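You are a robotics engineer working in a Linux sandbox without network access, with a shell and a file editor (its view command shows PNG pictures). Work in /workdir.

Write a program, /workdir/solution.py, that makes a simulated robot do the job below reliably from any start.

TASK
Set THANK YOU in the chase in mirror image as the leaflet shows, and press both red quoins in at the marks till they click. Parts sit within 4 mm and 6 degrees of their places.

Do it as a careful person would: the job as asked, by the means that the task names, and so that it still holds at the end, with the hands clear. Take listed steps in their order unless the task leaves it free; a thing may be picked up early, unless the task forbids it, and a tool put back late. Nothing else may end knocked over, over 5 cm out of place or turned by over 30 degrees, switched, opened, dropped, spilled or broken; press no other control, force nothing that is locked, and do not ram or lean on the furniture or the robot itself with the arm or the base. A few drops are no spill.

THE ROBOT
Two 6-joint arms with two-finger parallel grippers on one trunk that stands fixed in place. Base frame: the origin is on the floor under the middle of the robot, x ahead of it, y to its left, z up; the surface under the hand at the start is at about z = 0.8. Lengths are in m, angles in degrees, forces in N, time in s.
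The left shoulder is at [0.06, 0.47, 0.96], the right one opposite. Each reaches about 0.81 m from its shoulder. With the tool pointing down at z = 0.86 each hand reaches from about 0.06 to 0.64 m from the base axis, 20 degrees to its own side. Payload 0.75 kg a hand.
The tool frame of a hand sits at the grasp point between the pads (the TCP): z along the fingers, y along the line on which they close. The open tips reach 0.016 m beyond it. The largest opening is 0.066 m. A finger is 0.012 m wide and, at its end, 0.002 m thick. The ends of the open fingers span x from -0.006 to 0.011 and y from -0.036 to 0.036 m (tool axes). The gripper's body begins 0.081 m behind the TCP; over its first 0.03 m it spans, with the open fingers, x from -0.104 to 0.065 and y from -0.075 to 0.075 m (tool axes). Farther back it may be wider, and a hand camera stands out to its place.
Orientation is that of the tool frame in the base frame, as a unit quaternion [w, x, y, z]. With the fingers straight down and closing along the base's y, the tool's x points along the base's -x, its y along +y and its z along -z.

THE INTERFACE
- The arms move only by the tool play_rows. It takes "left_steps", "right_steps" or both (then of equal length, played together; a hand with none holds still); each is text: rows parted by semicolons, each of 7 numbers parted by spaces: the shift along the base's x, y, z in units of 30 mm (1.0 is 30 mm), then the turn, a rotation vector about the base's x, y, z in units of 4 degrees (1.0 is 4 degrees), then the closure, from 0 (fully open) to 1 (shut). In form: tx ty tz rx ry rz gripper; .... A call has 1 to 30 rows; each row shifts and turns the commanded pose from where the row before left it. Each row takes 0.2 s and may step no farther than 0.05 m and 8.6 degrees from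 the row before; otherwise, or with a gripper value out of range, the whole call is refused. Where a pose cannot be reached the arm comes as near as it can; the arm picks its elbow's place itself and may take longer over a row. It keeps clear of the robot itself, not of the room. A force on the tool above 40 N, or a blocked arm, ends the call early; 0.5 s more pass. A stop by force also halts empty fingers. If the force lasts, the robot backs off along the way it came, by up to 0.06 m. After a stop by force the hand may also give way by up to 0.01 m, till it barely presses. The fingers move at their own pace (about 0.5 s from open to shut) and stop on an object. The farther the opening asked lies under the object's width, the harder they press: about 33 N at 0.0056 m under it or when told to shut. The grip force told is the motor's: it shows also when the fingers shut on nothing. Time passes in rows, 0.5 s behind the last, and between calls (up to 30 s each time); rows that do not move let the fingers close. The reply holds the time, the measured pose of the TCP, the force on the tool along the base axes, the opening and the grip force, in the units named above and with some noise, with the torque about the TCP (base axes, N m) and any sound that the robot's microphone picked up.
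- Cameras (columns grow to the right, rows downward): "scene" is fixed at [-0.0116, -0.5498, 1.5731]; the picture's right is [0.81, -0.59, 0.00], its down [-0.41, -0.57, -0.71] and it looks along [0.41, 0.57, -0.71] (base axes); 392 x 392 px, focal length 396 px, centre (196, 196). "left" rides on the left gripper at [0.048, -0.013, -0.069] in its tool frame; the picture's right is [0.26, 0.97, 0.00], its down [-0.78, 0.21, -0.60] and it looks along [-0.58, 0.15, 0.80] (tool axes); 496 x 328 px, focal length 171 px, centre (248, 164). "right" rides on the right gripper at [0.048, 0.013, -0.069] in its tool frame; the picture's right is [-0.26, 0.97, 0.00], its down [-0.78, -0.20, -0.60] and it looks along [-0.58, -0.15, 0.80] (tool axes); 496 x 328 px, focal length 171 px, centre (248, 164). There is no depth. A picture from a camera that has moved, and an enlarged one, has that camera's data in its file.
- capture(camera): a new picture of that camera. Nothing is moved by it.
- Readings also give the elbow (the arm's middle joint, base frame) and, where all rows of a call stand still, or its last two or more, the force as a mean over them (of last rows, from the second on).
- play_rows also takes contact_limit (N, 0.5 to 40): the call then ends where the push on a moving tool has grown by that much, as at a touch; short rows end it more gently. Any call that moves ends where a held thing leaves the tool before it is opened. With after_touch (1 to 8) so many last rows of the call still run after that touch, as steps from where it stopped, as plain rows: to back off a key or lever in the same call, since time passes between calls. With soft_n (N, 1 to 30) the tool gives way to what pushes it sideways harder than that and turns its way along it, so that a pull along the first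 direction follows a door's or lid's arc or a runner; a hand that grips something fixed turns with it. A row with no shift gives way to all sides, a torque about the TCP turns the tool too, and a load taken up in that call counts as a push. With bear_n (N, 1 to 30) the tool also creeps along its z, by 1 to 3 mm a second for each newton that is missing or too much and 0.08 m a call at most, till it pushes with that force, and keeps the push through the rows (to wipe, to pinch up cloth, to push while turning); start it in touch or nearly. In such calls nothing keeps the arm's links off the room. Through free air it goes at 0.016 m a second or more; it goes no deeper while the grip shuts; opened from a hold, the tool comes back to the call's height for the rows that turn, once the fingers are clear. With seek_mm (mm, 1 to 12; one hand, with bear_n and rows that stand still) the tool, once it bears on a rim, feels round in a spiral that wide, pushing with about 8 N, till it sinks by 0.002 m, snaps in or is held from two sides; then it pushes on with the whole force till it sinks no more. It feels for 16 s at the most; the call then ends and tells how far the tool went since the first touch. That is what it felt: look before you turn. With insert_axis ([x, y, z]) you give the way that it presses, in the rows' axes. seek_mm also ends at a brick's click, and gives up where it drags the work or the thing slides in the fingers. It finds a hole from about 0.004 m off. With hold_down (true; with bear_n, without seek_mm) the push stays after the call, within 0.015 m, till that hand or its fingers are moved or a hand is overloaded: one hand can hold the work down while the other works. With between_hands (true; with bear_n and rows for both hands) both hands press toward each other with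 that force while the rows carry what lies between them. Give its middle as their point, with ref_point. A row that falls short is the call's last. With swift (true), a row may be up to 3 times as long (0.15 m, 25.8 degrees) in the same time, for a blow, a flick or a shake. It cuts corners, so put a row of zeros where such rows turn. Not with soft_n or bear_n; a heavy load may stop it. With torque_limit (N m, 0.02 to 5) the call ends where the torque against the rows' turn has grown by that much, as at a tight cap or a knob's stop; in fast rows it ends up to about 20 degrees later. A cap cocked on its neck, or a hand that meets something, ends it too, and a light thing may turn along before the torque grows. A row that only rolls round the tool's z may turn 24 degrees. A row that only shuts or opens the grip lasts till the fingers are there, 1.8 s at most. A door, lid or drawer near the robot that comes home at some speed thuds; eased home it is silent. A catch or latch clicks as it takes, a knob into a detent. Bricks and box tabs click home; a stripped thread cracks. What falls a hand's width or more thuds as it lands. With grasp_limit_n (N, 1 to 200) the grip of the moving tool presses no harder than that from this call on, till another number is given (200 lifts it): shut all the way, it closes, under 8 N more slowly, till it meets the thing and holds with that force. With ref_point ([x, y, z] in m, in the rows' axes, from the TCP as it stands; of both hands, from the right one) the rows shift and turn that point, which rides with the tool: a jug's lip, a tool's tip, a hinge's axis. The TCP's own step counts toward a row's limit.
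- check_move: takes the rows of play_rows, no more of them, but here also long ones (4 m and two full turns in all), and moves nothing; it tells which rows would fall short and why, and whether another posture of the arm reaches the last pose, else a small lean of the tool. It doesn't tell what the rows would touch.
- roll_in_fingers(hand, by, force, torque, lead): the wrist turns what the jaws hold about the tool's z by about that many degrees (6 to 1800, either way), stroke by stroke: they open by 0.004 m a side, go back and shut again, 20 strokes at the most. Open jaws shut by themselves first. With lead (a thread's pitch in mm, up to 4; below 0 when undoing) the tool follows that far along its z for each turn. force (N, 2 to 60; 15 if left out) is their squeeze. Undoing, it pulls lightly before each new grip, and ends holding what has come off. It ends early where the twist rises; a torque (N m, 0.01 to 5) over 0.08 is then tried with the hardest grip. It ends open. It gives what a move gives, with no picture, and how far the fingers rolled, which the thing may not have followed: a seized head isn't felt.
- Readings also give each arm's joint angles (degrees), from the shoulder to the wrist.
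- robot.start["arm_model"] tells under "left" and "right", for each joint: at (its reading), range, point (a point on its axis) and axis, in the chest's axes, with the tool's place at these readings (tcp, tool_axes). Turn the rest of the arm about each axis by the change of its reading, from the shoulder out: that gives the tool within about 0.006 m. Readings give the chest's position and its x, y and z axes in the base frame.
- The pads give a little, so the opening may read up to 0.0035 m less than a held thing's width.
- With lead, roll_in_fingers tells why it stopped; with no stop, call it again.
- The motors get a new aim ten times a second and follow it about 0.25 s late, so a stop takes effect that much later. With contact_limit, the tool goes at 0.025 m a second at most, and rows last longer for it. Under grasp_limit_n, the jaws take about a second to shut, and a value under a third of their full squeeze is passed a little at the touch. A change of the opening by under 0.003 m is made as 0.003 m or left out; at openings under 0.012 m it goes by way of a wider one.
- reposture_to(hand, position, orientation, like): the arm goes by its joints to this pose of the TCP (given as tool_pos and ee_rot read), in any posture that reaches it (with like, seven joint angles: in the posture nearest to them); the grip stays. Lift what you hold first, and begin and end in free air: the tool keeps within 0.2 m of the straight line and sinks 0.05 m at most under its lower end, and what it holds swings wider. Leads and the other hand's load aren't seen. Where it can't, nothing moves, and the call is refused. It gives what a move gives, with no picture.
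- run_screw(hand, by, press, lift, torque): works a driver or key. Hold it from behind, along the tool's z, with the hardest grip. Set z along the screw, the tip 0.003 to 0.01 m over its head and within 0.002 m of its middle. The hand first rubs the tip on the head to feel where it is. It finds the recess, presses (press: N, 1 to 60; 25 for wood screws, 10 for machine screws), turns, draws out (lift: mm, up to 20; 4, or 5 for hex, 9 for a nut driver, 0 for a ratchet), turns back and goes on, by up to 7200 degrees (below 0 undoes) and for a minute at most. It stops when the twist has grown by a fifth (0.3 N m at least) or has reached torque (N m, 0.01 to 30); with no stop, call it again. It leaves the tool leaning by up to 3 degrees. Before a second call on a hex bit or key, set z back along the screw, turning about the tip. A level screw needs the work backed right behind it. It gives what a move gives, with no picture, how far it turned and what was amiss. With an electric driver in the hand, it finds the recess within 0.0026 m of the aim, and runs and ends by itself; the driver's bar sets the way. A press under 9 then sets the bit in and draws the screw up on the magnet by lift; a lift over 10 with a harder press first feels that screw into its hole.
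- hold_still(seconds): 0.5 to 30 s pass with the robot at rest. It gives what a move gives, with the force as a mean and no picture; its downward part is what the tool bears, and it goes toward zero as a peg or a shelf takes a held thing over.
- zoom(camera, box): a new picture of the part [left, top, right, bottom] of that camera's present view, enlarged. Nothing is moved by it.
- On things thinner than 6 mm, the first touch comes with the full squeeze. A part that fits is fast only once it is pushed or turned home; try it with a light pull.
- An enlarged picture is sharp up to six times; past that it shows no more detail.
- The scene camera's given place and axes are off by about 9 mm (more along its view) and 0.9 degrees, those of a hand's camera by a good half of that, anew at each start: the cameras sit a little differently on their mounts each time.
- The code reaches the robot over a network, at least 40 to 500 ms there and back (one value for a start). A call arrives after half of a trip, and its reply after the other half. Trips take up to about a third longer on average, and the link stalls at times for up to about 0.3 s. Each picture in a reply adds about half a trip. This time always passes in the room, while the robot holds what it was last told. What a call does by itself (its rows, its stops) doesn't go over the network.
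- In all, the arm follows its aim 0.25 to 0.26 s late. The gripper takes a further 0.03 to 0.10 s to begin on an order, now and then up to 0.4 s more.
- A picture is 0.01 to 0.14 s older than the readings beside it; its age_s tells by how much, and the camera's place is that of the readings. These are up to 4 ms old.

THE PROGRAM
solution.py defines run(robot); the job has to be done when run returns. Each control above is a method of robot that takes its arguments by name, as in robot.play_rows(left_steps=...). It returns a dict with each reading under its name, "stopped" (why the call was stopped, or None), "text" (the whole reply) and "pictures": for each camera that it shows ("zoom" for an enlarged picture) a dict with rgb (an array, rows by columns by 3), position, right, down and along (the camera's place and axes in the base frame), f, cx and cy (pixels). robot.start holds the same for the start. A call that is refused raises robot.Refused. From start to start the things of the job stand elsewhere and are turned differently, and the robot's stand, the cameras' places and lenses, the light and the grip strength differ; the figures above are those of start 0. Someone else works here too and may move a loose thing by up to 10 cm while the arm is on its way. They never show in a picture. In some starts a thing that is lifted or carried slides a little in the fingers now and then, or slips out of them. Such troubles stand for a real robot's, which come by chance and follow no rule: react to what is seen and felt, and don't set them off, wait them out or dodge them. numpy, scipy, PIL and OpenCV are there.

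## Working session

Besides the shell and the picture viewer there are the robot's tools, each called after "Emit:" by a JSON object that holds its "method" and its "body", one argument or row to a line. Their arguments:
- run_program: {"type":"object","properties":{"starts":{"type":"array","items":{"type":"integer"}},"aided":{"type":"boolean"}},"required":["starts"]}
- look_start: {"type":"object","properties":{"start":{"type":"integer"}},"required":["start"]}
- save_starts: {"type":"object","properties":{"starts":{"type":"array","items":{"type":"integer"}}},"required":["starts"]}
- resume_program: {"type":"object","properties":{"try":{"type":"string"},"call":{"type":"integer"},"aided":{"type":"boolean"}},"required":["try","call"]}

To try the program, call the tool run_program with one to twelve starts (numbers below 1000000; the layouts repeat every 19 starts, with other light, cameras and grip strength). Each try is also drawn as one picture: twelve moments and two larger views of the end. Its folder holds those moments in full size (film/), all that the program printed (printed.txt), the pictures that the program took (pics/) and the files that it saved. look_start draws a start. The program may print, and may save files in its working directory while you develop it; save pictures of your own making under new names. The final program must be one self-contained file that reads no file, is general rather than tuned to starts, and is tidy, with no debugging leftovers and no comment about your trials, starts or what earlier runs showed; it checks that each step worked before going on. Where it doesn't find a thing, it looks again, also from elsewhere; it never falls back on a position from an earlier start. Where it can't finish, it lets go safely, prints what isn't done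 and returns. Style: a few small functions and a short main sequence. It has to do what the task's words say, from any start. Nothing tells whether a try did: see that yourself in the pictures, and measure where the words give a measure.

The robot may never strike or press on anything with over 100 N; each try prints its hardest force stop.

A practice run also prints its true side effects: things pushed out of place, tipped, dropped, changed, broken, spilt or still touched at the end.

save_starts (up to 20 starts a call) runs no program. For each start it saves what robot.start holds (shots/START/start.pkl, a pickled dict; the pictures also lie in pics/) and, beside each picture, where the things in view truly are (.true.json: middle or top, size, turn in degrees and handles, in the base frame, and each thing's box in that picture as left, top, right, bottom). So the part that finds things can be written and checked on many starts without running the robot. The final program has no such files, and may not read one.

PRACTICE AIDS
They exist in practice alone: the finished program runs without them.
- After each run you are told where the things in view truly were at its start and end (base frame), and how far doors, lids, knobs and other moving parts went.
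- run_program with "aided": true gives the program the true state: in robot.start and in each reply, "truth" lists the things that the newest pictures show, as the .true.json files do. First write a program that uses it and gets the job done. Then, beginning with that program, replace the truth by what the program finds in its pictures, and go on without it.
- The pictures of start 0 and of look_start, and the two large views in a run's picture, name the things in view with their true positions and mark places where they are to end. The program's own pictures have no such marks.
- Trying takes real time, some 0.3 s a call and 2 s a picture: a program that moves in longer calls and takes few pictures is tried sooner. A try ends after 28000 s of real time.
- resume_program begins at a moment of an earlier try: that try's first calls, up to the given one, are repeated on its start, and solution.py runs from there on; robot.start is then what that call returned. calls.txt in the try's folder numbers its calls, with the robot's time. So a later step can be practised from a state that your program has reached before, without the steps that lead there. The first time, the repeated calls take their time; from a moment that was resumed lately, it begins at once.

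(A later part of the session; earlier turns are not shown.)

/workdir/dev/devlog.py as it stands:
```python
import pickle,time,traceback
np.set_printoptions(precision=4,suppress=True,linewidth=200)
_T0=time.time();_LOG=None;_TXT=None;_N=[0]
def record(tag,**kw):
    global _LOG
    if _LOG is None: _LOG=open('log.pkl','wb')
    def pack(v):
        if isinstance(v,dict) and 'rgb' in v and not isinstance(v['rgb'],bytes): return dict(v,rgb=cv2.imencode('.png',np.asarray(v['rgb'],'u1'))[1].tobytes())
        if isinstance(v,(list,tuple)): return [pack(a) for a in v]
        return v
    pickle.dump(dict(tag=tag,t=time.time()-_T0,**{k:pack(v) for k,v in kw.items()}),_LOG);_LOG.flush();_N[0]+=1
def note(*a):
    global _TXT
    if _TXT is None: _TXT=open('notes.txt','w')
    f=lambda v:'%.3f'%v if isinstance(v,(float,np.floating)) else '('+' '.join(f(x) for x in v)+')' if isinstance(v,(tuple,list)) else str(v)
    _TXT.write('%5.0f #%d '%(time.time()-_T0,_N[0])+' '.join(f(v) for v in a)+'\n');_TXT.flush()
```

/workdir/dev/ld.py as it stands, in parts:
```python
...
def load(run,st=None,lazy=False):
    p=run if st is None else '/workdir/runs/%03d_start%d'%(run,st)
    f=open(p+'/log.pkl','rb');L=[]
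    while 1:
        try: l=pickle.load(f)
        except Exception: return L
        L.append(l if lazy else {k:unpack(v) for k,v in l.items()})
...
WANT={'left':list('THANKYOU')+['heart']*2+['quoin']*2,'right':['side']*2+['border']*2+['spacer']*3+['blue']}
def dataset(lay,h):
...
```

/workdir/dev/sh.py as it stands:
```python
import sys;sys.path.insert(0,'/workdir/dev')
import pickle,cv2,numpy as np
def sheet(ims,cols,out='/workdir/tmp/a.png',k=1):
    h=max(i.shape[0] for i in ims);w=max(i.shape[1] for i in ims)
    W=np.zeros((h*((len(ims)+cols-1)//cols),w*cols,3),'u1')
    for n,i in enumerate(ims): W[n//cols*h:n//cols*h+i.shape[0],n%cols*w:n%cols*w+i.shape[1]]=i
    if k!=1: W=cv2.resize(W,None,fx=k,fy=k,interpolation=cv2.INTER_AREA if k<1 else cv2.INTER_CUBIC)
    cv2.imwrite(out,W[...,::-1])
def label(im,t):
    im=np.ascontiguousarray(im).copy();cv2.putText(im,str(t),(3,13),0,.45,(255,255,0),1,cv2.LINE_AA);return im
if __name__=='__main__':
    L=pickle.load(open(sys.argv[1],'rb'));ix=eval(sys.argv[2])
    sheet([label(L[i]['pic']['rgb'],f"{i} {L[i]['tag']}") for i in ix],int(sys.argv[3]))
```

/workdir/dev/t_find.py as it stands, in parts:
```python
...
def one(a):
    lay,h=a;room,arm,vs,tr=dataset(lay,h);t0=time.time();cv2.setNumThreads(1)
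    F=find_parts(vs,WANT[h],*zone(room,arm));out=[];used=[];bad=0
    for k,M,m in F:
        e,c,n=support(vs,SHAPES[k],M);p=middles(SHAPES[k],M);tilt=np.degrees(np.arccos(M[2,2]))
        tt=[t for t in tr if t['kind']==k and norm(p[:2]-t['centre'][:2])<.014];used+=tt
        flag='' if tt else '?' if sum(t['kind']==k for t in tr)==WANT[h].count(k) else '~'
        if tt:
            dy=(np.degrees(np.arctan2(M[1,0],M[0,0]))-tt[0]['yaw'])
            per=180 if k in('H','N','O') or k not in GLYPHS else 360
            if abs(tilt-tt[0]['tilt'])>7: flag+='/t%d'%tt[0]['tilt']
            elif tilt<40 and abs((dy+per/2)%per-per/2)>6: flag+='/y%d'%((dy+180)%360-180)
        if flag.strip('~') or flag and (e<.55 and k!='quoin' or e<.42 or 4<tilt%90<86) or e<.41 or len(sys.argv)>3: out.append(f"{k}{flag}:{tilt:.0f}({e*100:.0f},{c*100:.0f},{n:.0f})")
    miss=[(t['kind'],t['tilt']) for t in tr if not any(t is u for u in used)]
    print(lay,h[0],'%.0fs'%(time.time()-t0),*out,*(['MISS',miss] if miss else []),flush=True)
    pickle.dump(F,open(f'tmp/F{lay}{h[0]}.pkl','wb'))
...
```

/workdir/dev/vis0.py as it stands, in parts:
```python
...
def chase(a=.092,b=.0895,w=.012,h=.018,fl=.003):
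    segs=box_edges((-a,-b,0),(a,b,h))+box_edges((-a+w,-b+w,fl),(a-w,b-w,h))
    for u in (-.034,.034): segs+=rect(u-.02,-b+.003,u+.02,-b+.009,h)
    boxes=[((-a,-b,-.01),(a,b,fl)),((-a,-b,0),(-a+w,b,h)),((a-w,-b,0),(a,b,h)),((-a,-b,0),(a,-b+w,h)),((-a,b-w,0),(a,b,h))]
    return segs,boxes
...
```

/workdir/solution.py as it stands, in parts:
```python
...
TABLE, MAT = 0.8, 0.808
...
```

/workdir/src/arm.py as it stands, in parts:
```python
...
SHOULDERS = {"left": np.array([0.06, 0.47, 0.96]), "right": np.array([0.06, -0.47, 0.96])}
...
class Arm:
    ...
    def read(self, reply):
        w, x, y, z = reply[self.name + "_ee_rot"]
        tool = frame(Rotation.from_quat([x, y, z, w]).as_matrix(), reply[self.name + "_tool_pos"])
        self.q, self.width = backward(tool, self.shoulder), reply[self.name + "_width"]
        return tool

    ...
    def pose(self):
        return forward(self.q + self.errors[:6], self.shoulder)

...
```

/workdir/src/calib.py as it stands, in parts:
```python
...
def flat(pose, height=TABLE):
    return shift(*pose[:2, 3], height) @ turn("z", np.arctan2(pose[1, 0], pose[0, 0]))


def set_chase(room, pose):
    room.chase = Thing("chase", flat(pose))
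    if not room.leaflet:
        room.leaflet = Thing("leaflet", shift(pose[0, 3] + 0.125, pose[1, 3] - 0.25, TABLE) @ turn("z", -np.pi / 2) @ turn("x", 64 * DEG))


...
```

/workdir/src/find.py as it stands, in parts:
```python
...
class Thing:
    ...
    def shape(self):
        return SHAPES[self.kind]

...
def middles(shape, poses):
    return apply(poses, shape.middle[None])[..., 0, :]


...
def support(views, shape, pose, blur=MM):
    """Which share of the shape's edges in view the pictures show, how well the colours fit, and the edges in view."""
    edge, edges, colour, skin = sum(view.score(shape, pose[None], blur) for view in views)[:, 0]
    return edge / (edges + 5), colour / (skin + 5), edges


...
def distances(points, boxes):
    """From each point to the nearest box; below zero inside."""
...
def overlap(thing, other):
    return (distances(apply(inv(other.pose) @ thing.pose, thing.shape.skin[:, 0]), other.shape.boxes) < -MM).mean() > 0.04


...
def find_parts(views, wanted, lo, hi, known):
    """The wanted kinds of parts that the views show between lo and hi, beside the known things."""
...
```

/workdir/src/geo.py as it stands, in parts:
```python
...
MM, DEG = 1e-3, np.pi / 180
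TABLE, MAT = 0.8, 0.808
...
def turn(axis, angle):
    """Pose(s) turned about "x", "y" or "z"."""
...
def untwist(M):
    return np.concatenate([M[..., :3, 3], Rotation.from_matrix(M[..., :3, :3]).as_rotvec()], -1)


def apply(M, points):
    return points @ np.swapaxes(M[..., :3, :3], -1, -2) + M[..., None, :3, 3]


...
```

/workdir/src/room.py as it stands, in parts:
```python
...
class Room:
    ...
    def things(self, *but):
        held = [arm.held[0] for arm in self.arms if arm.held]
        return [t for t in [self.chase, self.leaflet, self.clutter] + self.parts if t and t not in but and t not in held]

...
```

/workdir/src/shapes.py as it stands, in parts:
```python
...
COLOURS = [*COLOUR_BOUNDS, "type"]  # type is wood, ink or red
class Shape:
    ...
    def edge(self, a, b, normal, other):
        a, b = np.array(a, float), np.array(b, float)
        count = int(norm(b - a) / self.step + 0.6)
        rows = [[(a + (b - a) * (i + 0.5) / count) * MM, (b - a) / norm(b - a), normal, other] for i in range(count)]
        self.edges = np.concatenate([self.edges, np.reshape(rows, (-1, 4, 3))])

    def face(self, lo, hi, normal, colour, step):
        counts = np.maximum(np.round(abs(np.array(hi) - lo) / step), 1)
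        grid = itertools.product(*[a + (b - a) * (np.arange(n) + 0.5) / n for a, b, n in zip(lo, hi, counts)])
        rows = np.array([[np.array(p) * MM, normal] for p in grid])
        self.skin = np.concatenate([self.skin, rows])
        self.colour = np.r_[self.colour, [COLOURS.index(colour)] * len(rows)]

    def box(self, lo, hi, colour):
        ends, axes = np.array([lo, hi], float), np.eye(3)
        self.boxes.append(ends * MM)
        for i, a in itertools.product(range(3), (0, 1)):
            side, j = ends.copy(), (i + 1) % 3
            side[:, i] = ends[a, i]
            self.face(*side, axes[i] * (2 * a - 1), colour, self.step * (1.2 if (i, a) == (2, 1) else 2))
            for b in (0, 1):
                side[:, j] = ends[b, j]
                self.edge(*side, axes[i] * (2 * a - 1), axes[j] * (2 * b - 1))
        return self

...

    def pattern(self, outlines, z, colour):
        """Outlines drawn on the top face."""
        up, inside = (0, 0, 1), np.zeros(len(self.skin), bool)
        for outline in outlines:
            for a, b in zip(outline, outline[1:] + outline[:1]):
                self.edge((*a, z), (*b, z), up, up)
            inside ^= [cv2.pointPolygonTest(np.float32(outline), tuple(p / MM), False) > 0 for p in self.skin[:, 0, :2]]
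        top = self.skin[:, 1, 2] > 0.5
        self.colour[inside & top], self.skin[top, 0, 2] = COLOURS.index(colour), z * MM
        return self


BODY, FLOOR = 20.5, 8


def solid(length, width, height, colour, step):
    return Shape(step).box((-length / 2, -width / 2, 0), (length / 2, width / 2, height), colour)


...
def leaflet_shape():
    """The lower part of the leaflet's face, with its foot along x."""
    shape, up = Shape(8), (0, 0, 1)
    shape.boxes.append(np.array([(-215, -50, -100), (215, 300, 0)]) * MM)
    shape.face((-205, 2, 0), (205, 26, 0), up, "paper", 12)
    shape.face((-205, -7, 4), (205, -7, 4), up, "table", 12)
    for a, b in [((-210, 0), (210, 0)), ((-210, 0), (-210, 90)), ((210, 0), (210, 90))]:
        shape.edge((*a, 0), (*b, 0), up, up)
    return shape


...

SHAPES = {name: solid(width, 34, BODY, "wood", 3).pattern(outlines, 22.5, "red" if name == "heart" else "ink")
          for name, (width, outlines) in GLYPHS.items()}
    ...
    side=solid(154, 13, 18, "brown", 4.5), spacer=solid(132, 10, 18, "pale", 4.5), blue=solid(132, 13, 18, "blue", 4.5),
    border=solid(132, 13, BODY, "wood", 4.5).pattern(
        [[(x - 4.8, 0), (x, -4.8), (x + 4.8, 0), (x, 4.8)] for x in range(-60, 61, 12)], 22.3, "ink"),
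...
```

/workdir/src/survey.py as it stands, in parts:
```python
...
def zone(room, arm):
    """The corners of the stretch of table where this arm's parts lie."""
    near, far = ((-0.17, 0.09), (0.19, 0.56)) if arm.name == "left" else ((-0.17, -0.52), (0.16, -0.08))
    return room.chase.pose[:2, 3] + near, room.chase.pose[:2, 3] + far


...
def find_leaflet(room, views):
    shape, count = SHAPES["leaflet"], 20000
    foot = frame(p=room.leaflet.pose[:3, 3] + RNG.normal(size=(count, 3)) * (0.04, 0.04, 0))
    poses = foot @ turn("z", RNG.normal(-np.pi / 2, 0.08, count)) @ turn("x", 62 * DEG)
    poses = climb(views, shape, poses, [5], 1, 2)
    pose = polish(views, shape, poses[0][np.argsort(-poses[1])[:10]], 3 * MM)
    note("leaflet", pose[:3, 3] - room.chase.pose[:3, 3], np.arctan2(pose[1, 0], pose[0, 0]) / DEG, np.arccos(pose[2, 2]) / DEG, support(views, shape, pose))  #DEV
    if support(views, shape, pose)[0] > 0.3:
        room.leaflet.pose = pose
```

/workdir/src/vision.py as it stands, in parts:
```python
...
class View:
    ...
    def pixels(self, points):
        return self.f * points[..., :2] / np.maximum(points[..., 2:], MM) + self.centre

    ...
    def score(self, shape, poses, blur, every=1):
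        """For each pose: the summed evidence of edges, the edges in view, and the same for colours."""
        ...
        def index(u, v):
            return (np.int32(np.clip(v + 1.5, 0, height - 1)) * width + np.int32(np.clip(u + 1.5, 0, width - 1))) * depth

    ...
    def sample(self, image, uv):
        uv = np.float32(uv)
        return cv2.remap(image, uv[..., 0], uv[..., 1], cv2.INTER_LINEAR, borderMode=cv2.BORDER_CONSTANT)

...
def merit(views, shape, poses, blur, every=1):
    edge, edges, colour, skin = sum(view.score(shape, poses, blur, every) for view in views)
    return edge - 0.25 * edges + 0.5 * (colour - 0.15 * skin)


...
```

View /workdir/tmp/a.png

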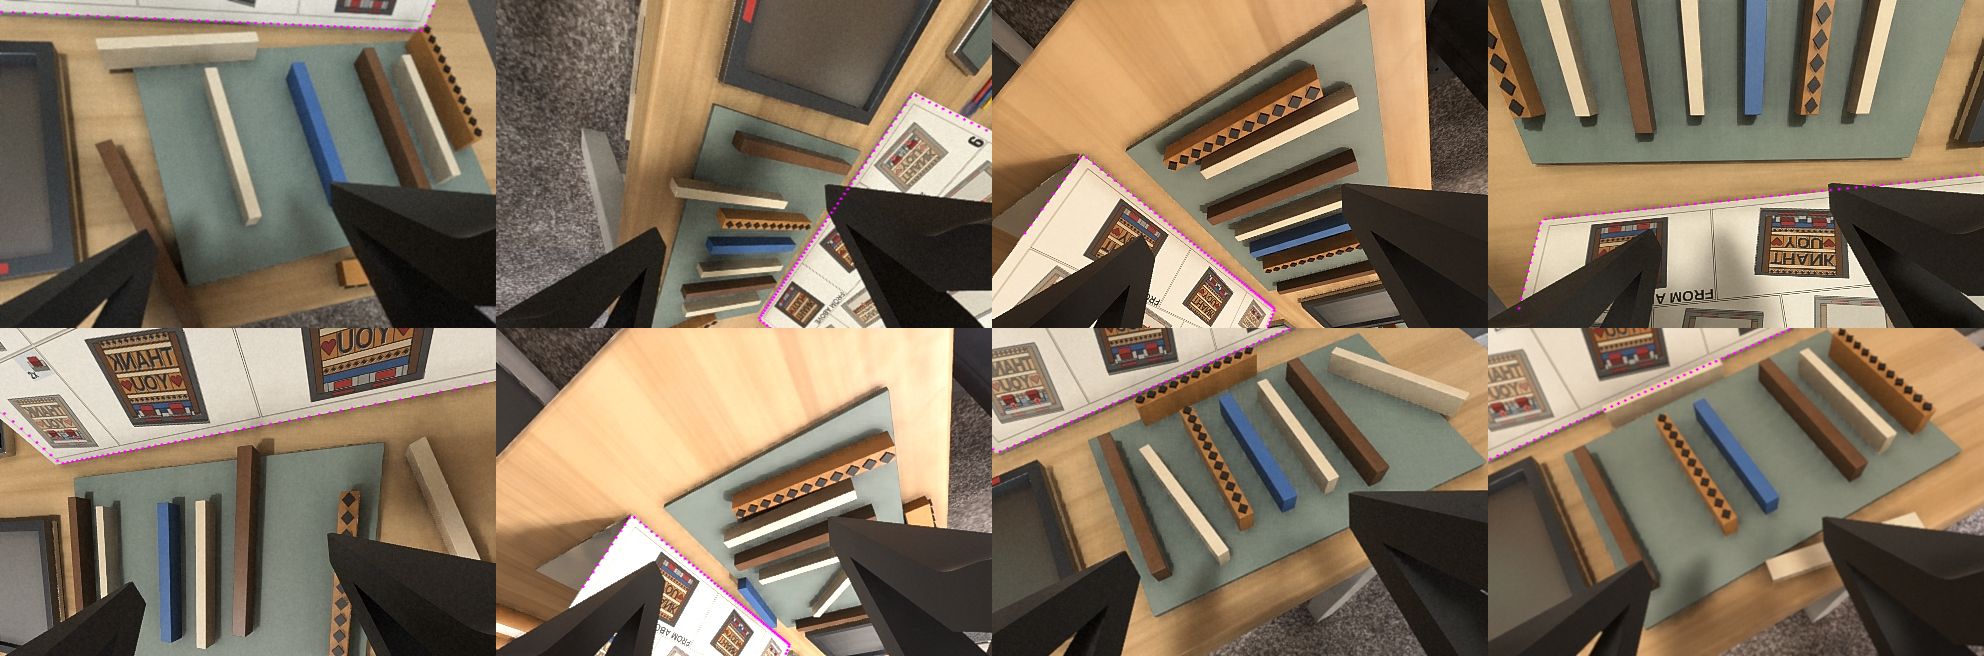

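```bash
cd /workdir && python3 - <<'EOF'
s=open('src/survey.py').read()
s=s.replace('        room.leaflet.pose = pose\n','        room.leaflet.pose = flat(pose, pose[2, 3]) @ turn("x", 62 * DEG)\n');open('src/survey.py','w').write(s)
s=open('src/calib.py').read()
s=s.replace('pose[0, 3] + 0.125, pose[1, 3] - 0.25, TABLE)','pose[0, 3] + 0.12, pose[1, 3] - 0.26, TABLE + 5 * MM)');open('src/calib.py','w').write(s)
s=open('src/shapes.py').read()
s=s.replace('(-215, -50, -100), (215, 300, 0)','(-225, 0, -120), (225, 300, 0)');open('src/shapes.py','w').write(s)
s=open('dev/t_find.py').read()
s=s.replace("F=find_parts(vs,WANT[h],*zone(room,arm));","M=pickle.load(open(f'tmp/leaf{lay}.pkl','rb'));room.leaflet.pose=flat(M,M[2,3])@turn('x',62*DEG)\n    TH=find_parts(vs,WANT[h],*zone(room,arm),room.things());F=[(t.kind,t.pose,t.readings[t.kind][0]-max([m for k,(m,_) in t.readings.items() if k!=t.kind]+[0])) for t in TH];")
s=s.replace("or e<.41 or","or e<.38 or m<25 or").replace("{n:.0f})","{n:.0f},m{m:.0f})").replace("*out,*(","*out,'' if len(F)==len(WANT[h]) else 'ONLY%d'%len(F),*(")
open('dev/t_find.py','w').write(s)
EOF
time python3 dev/t_find.py "range(19)" lr | grep -v -E "^[0-9]+ . [0-9]+s *$"
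```

```text
0 l 16s quoin~:1(36,39,343,m63) 
1 l 16s O:17(45,47,444,m25) quoin~:4(44,36,338,m85) quoin~:99(44,42,291,m69) Y:27(37,42,248,m28) 
1 r 13s  MISS [('side', 0)]
2 r 13s border/t0:105(51,32,517,m142) border/t0:105(50,35,519,m142) spacer~:0(55,62,325,m141)  MISS [('border', 0)]
2 l 18s Y:17(47,34,375,m6) 
3 r 12s  MISS [('border', 0)]
3 l 19s quoin~:90(41,33,878,m180) quoin~:71(46,35,375,m91) 
4 l 15s U:91(51,76,259,m-2) 
5 r 12s blue~:1(53,74,343,m149) ONLY7 MISS [('side', 0), ('border', 90)]
5 l 17s U:89(55,72,337,m6) heart:88(50,82,202,m-1) 
6 r 11s  MISS [('border', 0), ('spacer', 0)]
6 l 17s O:1(51,35,565,m23) quoin~:113(36,-0,595,m46) 
7 r 12s ONLY7
7 l 19s quoin~:89(42,34,536,m113) quoin~:91(41,40,451,m100) Y:18(50,71,237,m20)  MISS [('heart', 19)]
8 r 13s border?:11(43,51,597,m129)  MISS [('side', 0), ('border', 12)]
8 l 18s heart:90(44,74,302,m-14) quoin~:1(35,36,503,m86) U:92(41,53,271,m-2) 
9 r 12s  MISS [('spacer', 90)]
12 l 18s quoin~:94(52,33,495,m153) 
12 r 13s  MISS [('spacer', 0)]
13 r 13s side?:1(49,59,374,m138)  MISS [('side', 90)]
14 l 18s T:93(54,75,265,m-3) ONLY11 MISS [('Y', 90)]
15 l 17s heart:89(49,81,303,m-3) quoin~:77(46,40,449,m120) 
16 r 12s  MISS [('side', 0)]
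16 l 17s quoin~:92(37,33,512,m85) 
17 r 11s spacer~:5(67,82,397,m237) 
17 l 16s quoin~:94(44,39,371,m86) 
18 l 19s quoin~:90(41,20,668,m114) quoin~:76(39,39,549,m104) 
real	4m45.467s
user	9m4.037s
sys	0m11.513s
```

```bash
cd /workdir && python3 - <<'EOF'
s=open('src/find.py').read()
s=s.replace('''    return (distances(apply(inv(other.pose) @ thing.pose, thing.shape.skin[:, 0]), other.shape.boxes) < -MM).mean() > 0.04
''','''    core = (thing.shape.skin[:, 0] + thing.shape.middle) / 2
    return (distances(apply(inv(other.pose) @ thing.pose, np.r_[core, thing.shape.skin[:, 0]]), other.shape.boxes) < -MM).mean() > 0.04
''')
open('src/find.py','w').write(s)
s=open('dev/t_find.py').read()
s=s.replace("    print(lay,h[0]","    T=pickle.load(open(f'tmp/T{lay}{h[0]}.pkl','rb'));miss+=[(k,int(merit(vs,SHAPES[k],M[None],MM)[0])) for k,M,*_ in T if h=='right' and not any(k==k2 and norm(untwist(inv(M)@M2)[:3])<.004 or norm(middles(SHAPES[k],M)-middles(SHAPES[k2],M2))<.002 for k2,M2,_ in F)]\n    print(lay,h[0]")
open('dev/t_find.py','w').write(s)
EOF
time python3 dev/t_find.py "range(19)" r | grep -v -E "^[0-9]+ . [0-9]+s *$";python3 dev/t_find.py "[7,14]" l
```

```text
2 r 11s border/t0:105(51,32,517,m140) spacer~:1(55,62,326,m140)  MISS [('border', 139)]
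4 r 10s ONLY7
5 r 11s blue~:1(54,75,340,m150) ONLY7 MISS [('border', 90), ('border', 83)]
7 r 10s spacer~:20(40,64,239,m60) 
8 r 10s border?:11(43,51,597,m129)  MISS [('border', 12)]
9 r 10s spacer/t90:81(68,14,228,m86) 
10 r 11s border/t0:9(57,39,437,m142) 
16 r 12s  MISS [('spacer', 54)]
17 r 12s spacer~:5(66,82,397,m234)  MISS [('border', 119)]
7 l 18s quoin~:93(41,39,452,m99) Y:20(51,70,236,m20) 
14 l 18s T:87(55,65,272,m-5) quoin~:111(43,8,411,m60) ONLY11 MISS [('Y', 90)]
real	1m52.554s
user	3m25.641s
sys	0m4.897s
```

```bash
cd /workdir && python3 - <<'EOF'
s=open('src/shapes.py').read()
a=s.index('    def pattern(');b=s.index('BODY, FLOOR')
s=s[:a]+'''    def pattern(self, outlines, z, colour):
        """Outlines drawn on the top face."""
        up, depth = (0, 0, 1), np.full(len(self.skin), -99.0)
        for outline in outlines:
            for a, b in zip(outline, outline[1:] + outline[:1]):
                self.edge((*a, z), (*b, z), up, up)
            inside = np.array([cv2.pointPolygonTest(np.float32(outline), tuple(p / MM), True) for p in self.skin[:, 0, :2]])
            depth = np.minimum(abs(depth), abs(inside)) * np.where((depth > 0) ^ (inside > 0), 1, -1)
        top = self.skin[:, 1, 2] > 0.5
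        self.colour[top & (depth > 0)], self.skin[top, 0, 2] = COLOURS.index(colour), z * MM
        plain = ~top | (abs(depth) > 0.9)
        self.skin, self.colour = self.skin[plain], self.colour[plain]
        return self


'''+s[b:]
s=s.replace('def box(self, lo, hi, colour):','def box(self, lo, hi, colour, top=1.2):').replace('(1.2 if (i, a) == (2, 1) else 2)','(top if (i, a) == (2, 1) else 2)')
s=s.replace('def solid(length, width, height, colour, step):','def solid(length, width, height, colour, step, top=1.2):').replace('(length / 2, width / 2, height), colour)','(length / 2, width / 2, height), colour, top)')
s=s.replace('solid(width, 34, BODY, "wood", 3)','solid(width, 34, BODY, "wood", 3, 0.9)').replace('border=solid(132, 13, BODY, "wood", 4.5)','border=solid(132, 13, BODY, "wood", 4.5, 0.6)')
open('src/shapes.py','w').write(s)
s=open('src/survey.py').read()
s=s.replace('((-0.17, -0.52), (0.16, -0.08))','((-0.17, -0.55), (0.16, -0.08))');open('src/survey.py','w').write(s)
EOF
cat > dev/t_b.py <<'EOF'
from ld import *
ims=[]
for lay in (2,8,10,17):
    room,arm,vs,tr=dataset(lay,'right')
    for k,M,*_ in pickle.load(open(f'tmp/T{lay}r.pkl','rb')):
        if k!='border': continue
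        G=np.mgrid[-12:12:.33,-75:75:.33,22:23][[1,0,2]].reshape(3,73,-1).transpose(1,2,0)*MM
        R=[v.sample(v.rgb,v.pixels(apply(inv(v.camera)@M,G))) for v in sorted(vs,key=lambda v:-v.score(SHAPES[k],M[None],MM)[1,0])[:2]]
        ims+=[label(np.concatenate(R),lay)];print(lay,np.array(support(vs,SHAPES[k],M)),merit(vs,SHAPES[k],M[None],MM))
sheet(ims,4)
EOF
python3 dev/t_b.py; python3 dev/t_find.py "[2,5,8,10,17,4]" r
```

```text
2 [   0.41    0.22  813.40] [ 149.82]
2 [   0.47    0.33  544.64] [ 159.31]
8 [   0.40    0.41  615.25] [ 151.87]
8 [   0.42    0.55  597.25] [ 186.01]
10 [   0.45    0.37  614.62] [ 175.00]
10 [   0.56    0.55  416.74] [ 199.36]
17 [   0.52    0.44  351.50] [ 119.05]
17 [   0.53    0.47  508.11] [ 206.33]
2 r 11s spacer~:0(55,63,325,m140) 
5 r 12s blue~:2(54,74,342,m149) ONLY7 MISS [('border', 90), ('border', 78)]
8 r 13s border?:11(43,55,597,m182)  MISS [('border', 12)]
10 r 13s border/t0:9(57,52,440,m203)  MISS [('border', 199)]
17 r 12s spacer~:4(67,82,396,m237)  MISS [('border', 119)]
4 r 12s ONLY7
```

View /workdir/tmp/a.png

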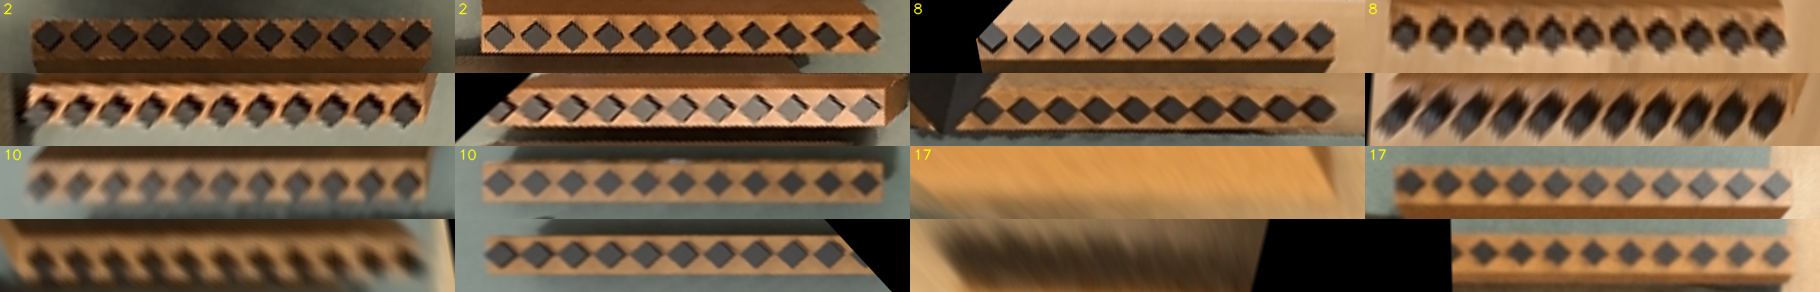

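```bash
cd /workdir && cat > dev/t_ortho.py <<'EOF'
from ld import *
ims=[]
for lay in eval(sys.argv[1]):
    row=[]
    for h in SHOULDERS:
        room,arm,vs,tr=dataset(lay,h);c=room.chase.pose[:2,3]
        y=np.arange(600,0,-1.6) if h=='left' else np.arange(0,-560,-1.6)
        X,Y=np.meshgrid(np.arange(260,-200,-1.6),y,indexing='ij');G=np.dstack([c[0]+X*MM,c[1]+Y*MM,0*X+MAT]);best=np.zeros(X.shape);im=np.zeros(X.shape+(3,),'u1')
        for v in vs:
            P=apply(inv(v.camera),G);uv=v.pixels(P);w=v.sample(v.free,uv)*(P[...,2]>0)*((v.camera[2,3]-MAT)/norm(P,axis=2))**4
            im[w>best]=v.sample(v.rgb,uv)[w>best];best=np.maximum(w,best)
        im[(abs(X-np.round(X/100)*100)<.8)&(Y//6%2==0)]=255;im[(abs(Y-np.round(Y/100)*100)<.8)&(X//6%2==0)]=255;row.append(im)
    ims.append(label(np.concatenate(row,1),lay))
sheet(ims,int(sys.argv[2]))
EOF
python3 dev/t_ortho.py "[0,1,4,6,8,12,14,17]" 2
```

```text
(no output)
```

View /workdir/tmp/a.png

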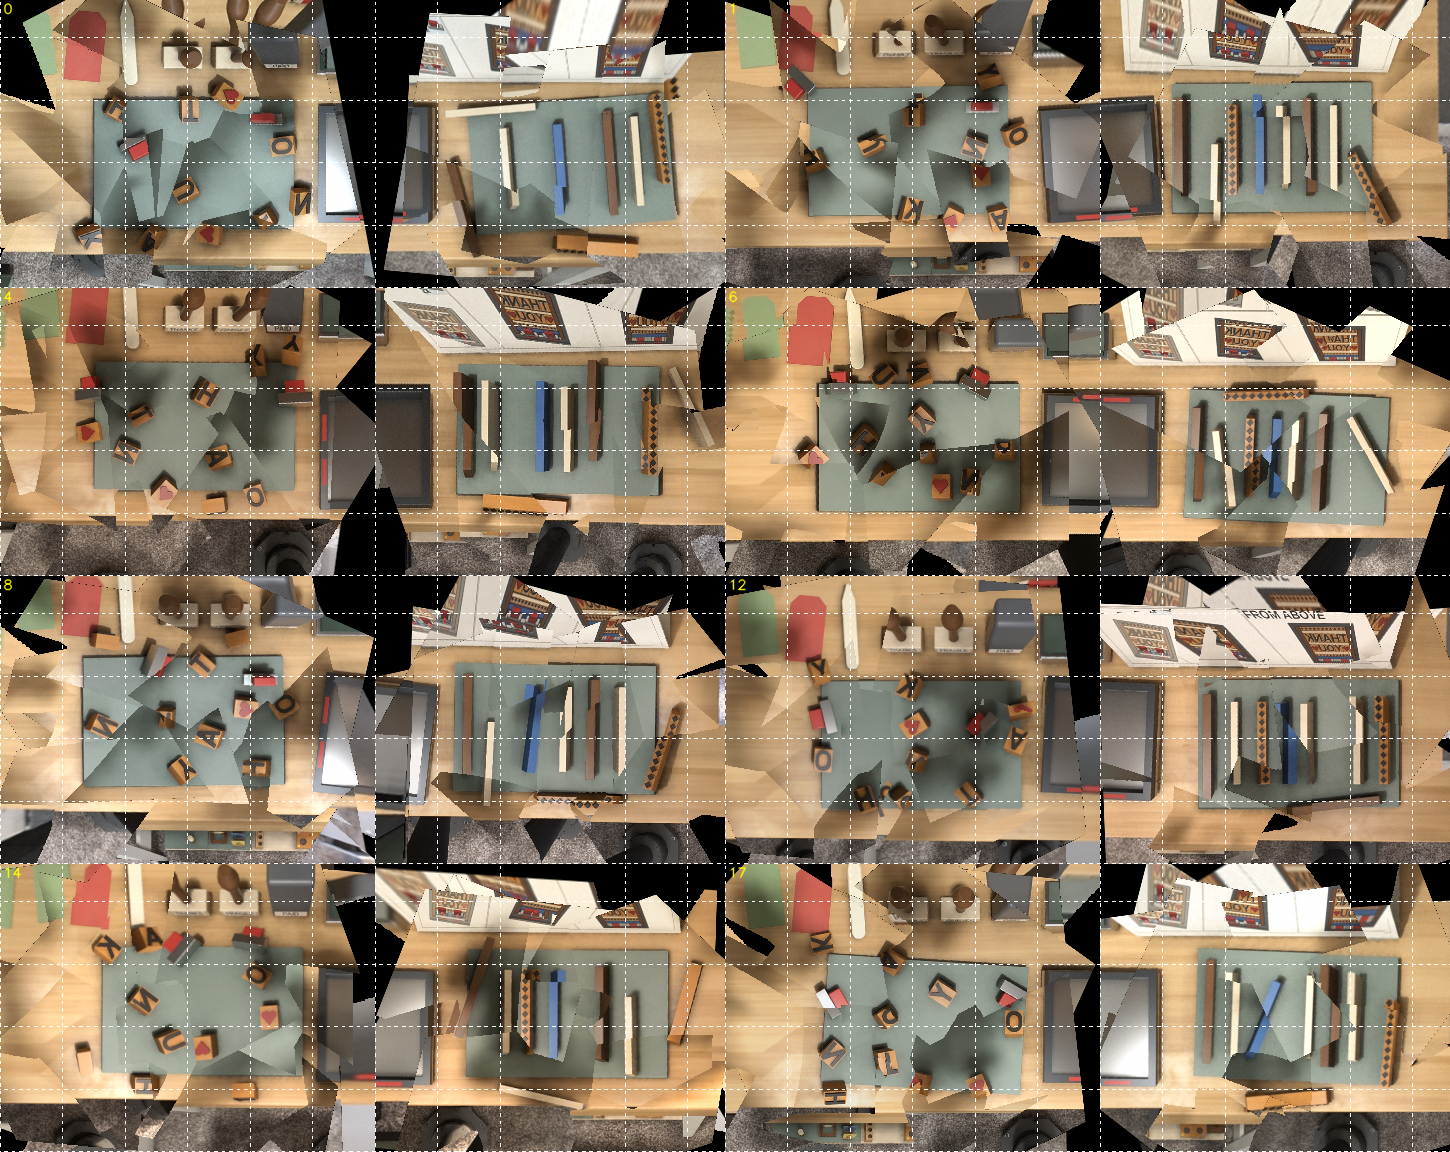

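```bash
cd /workdir; ls; cat mk.sh; wc -l src/*.py dev/*.py
```

```text
dev
mk.sh
mont.py
pics
runs
shots
show.py
solution.py
src
start0
tmp
#!/bin/bash
# mk.sh main.py : dev build (src modules + dev/devlog.py + the given main) -> solution.py
cd /workdir; M="geo shapes vision find arm room calib survey grasp form"
(cat src/geo.py dev/devlog.py; for f in $M; do [ $f != geo ] && [ -f src/$f.py ] && cat src/$f.py; done; cat "$@") | grep -v '#DEVIMPORT' > solution.py; python3 -c "import solution"
   138 src/arm.py
   135 src/calib.py
   164 src/find.py
    54 src/geo.py
   119 src/room.py
   168 src/shapes.py
    29 src/survey.py
   161 src/vision.py
    32 dev/b2.py
    26 dev/base.py
    82 dev/boot.py
    16 dev/devlog.py
    25 dev/e1.py
    14 dev/e2.py
    46 dev/e3.py
    13 dev/e4.py
    50 dev/e5.py
    19 dev/e6.py
    30 dev/kin.py
    58 dev/ld.py
    10 dev/m1.py
    13 dev/sh.py
    10 dev/t_b.py
    50 dev/t_ba.py
     5 dev/t_ba2.py
    57 dev/t_ba3.py
    17 dev/t_c.py
    33 dev/t_cal.py
    28 dev/t_cal2.py
    12 dev/t_cal3.py
    15 dev/t_cal4.py
    15 dev/t_cc.py
    36 dev/t_col.py
    21 dev/t_col2.py
    33 dev/t_col3.py
    13 dev/t_col4.py
    22 dev/t_col5.py
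    59 dev/t_dim.py
    24 dev/t_dim2.py
    39 dev/t_f.py
    20 dev/t_find.py
    37 dev/t_fing.py
     7 dev/t_fing2.py
     7 dev/t_fing3.py
    26 dev/t_g.py
     9 dev/t_j.py
    21 dev/t_k.py
    22 dev/t_lab.py
    13 dev/t_lay.py
     6 dev/t_leaf.py
    14 dev/t_m.py
     9 dev/t_m2.py
    14 dev/t_ortho.py
     3 dev/t_s.py
    30 dev/t_sag.py
    10 dev/t_view.py
    11 dev/v_find.py
   116 dev/vis0.py
  2266 total
```

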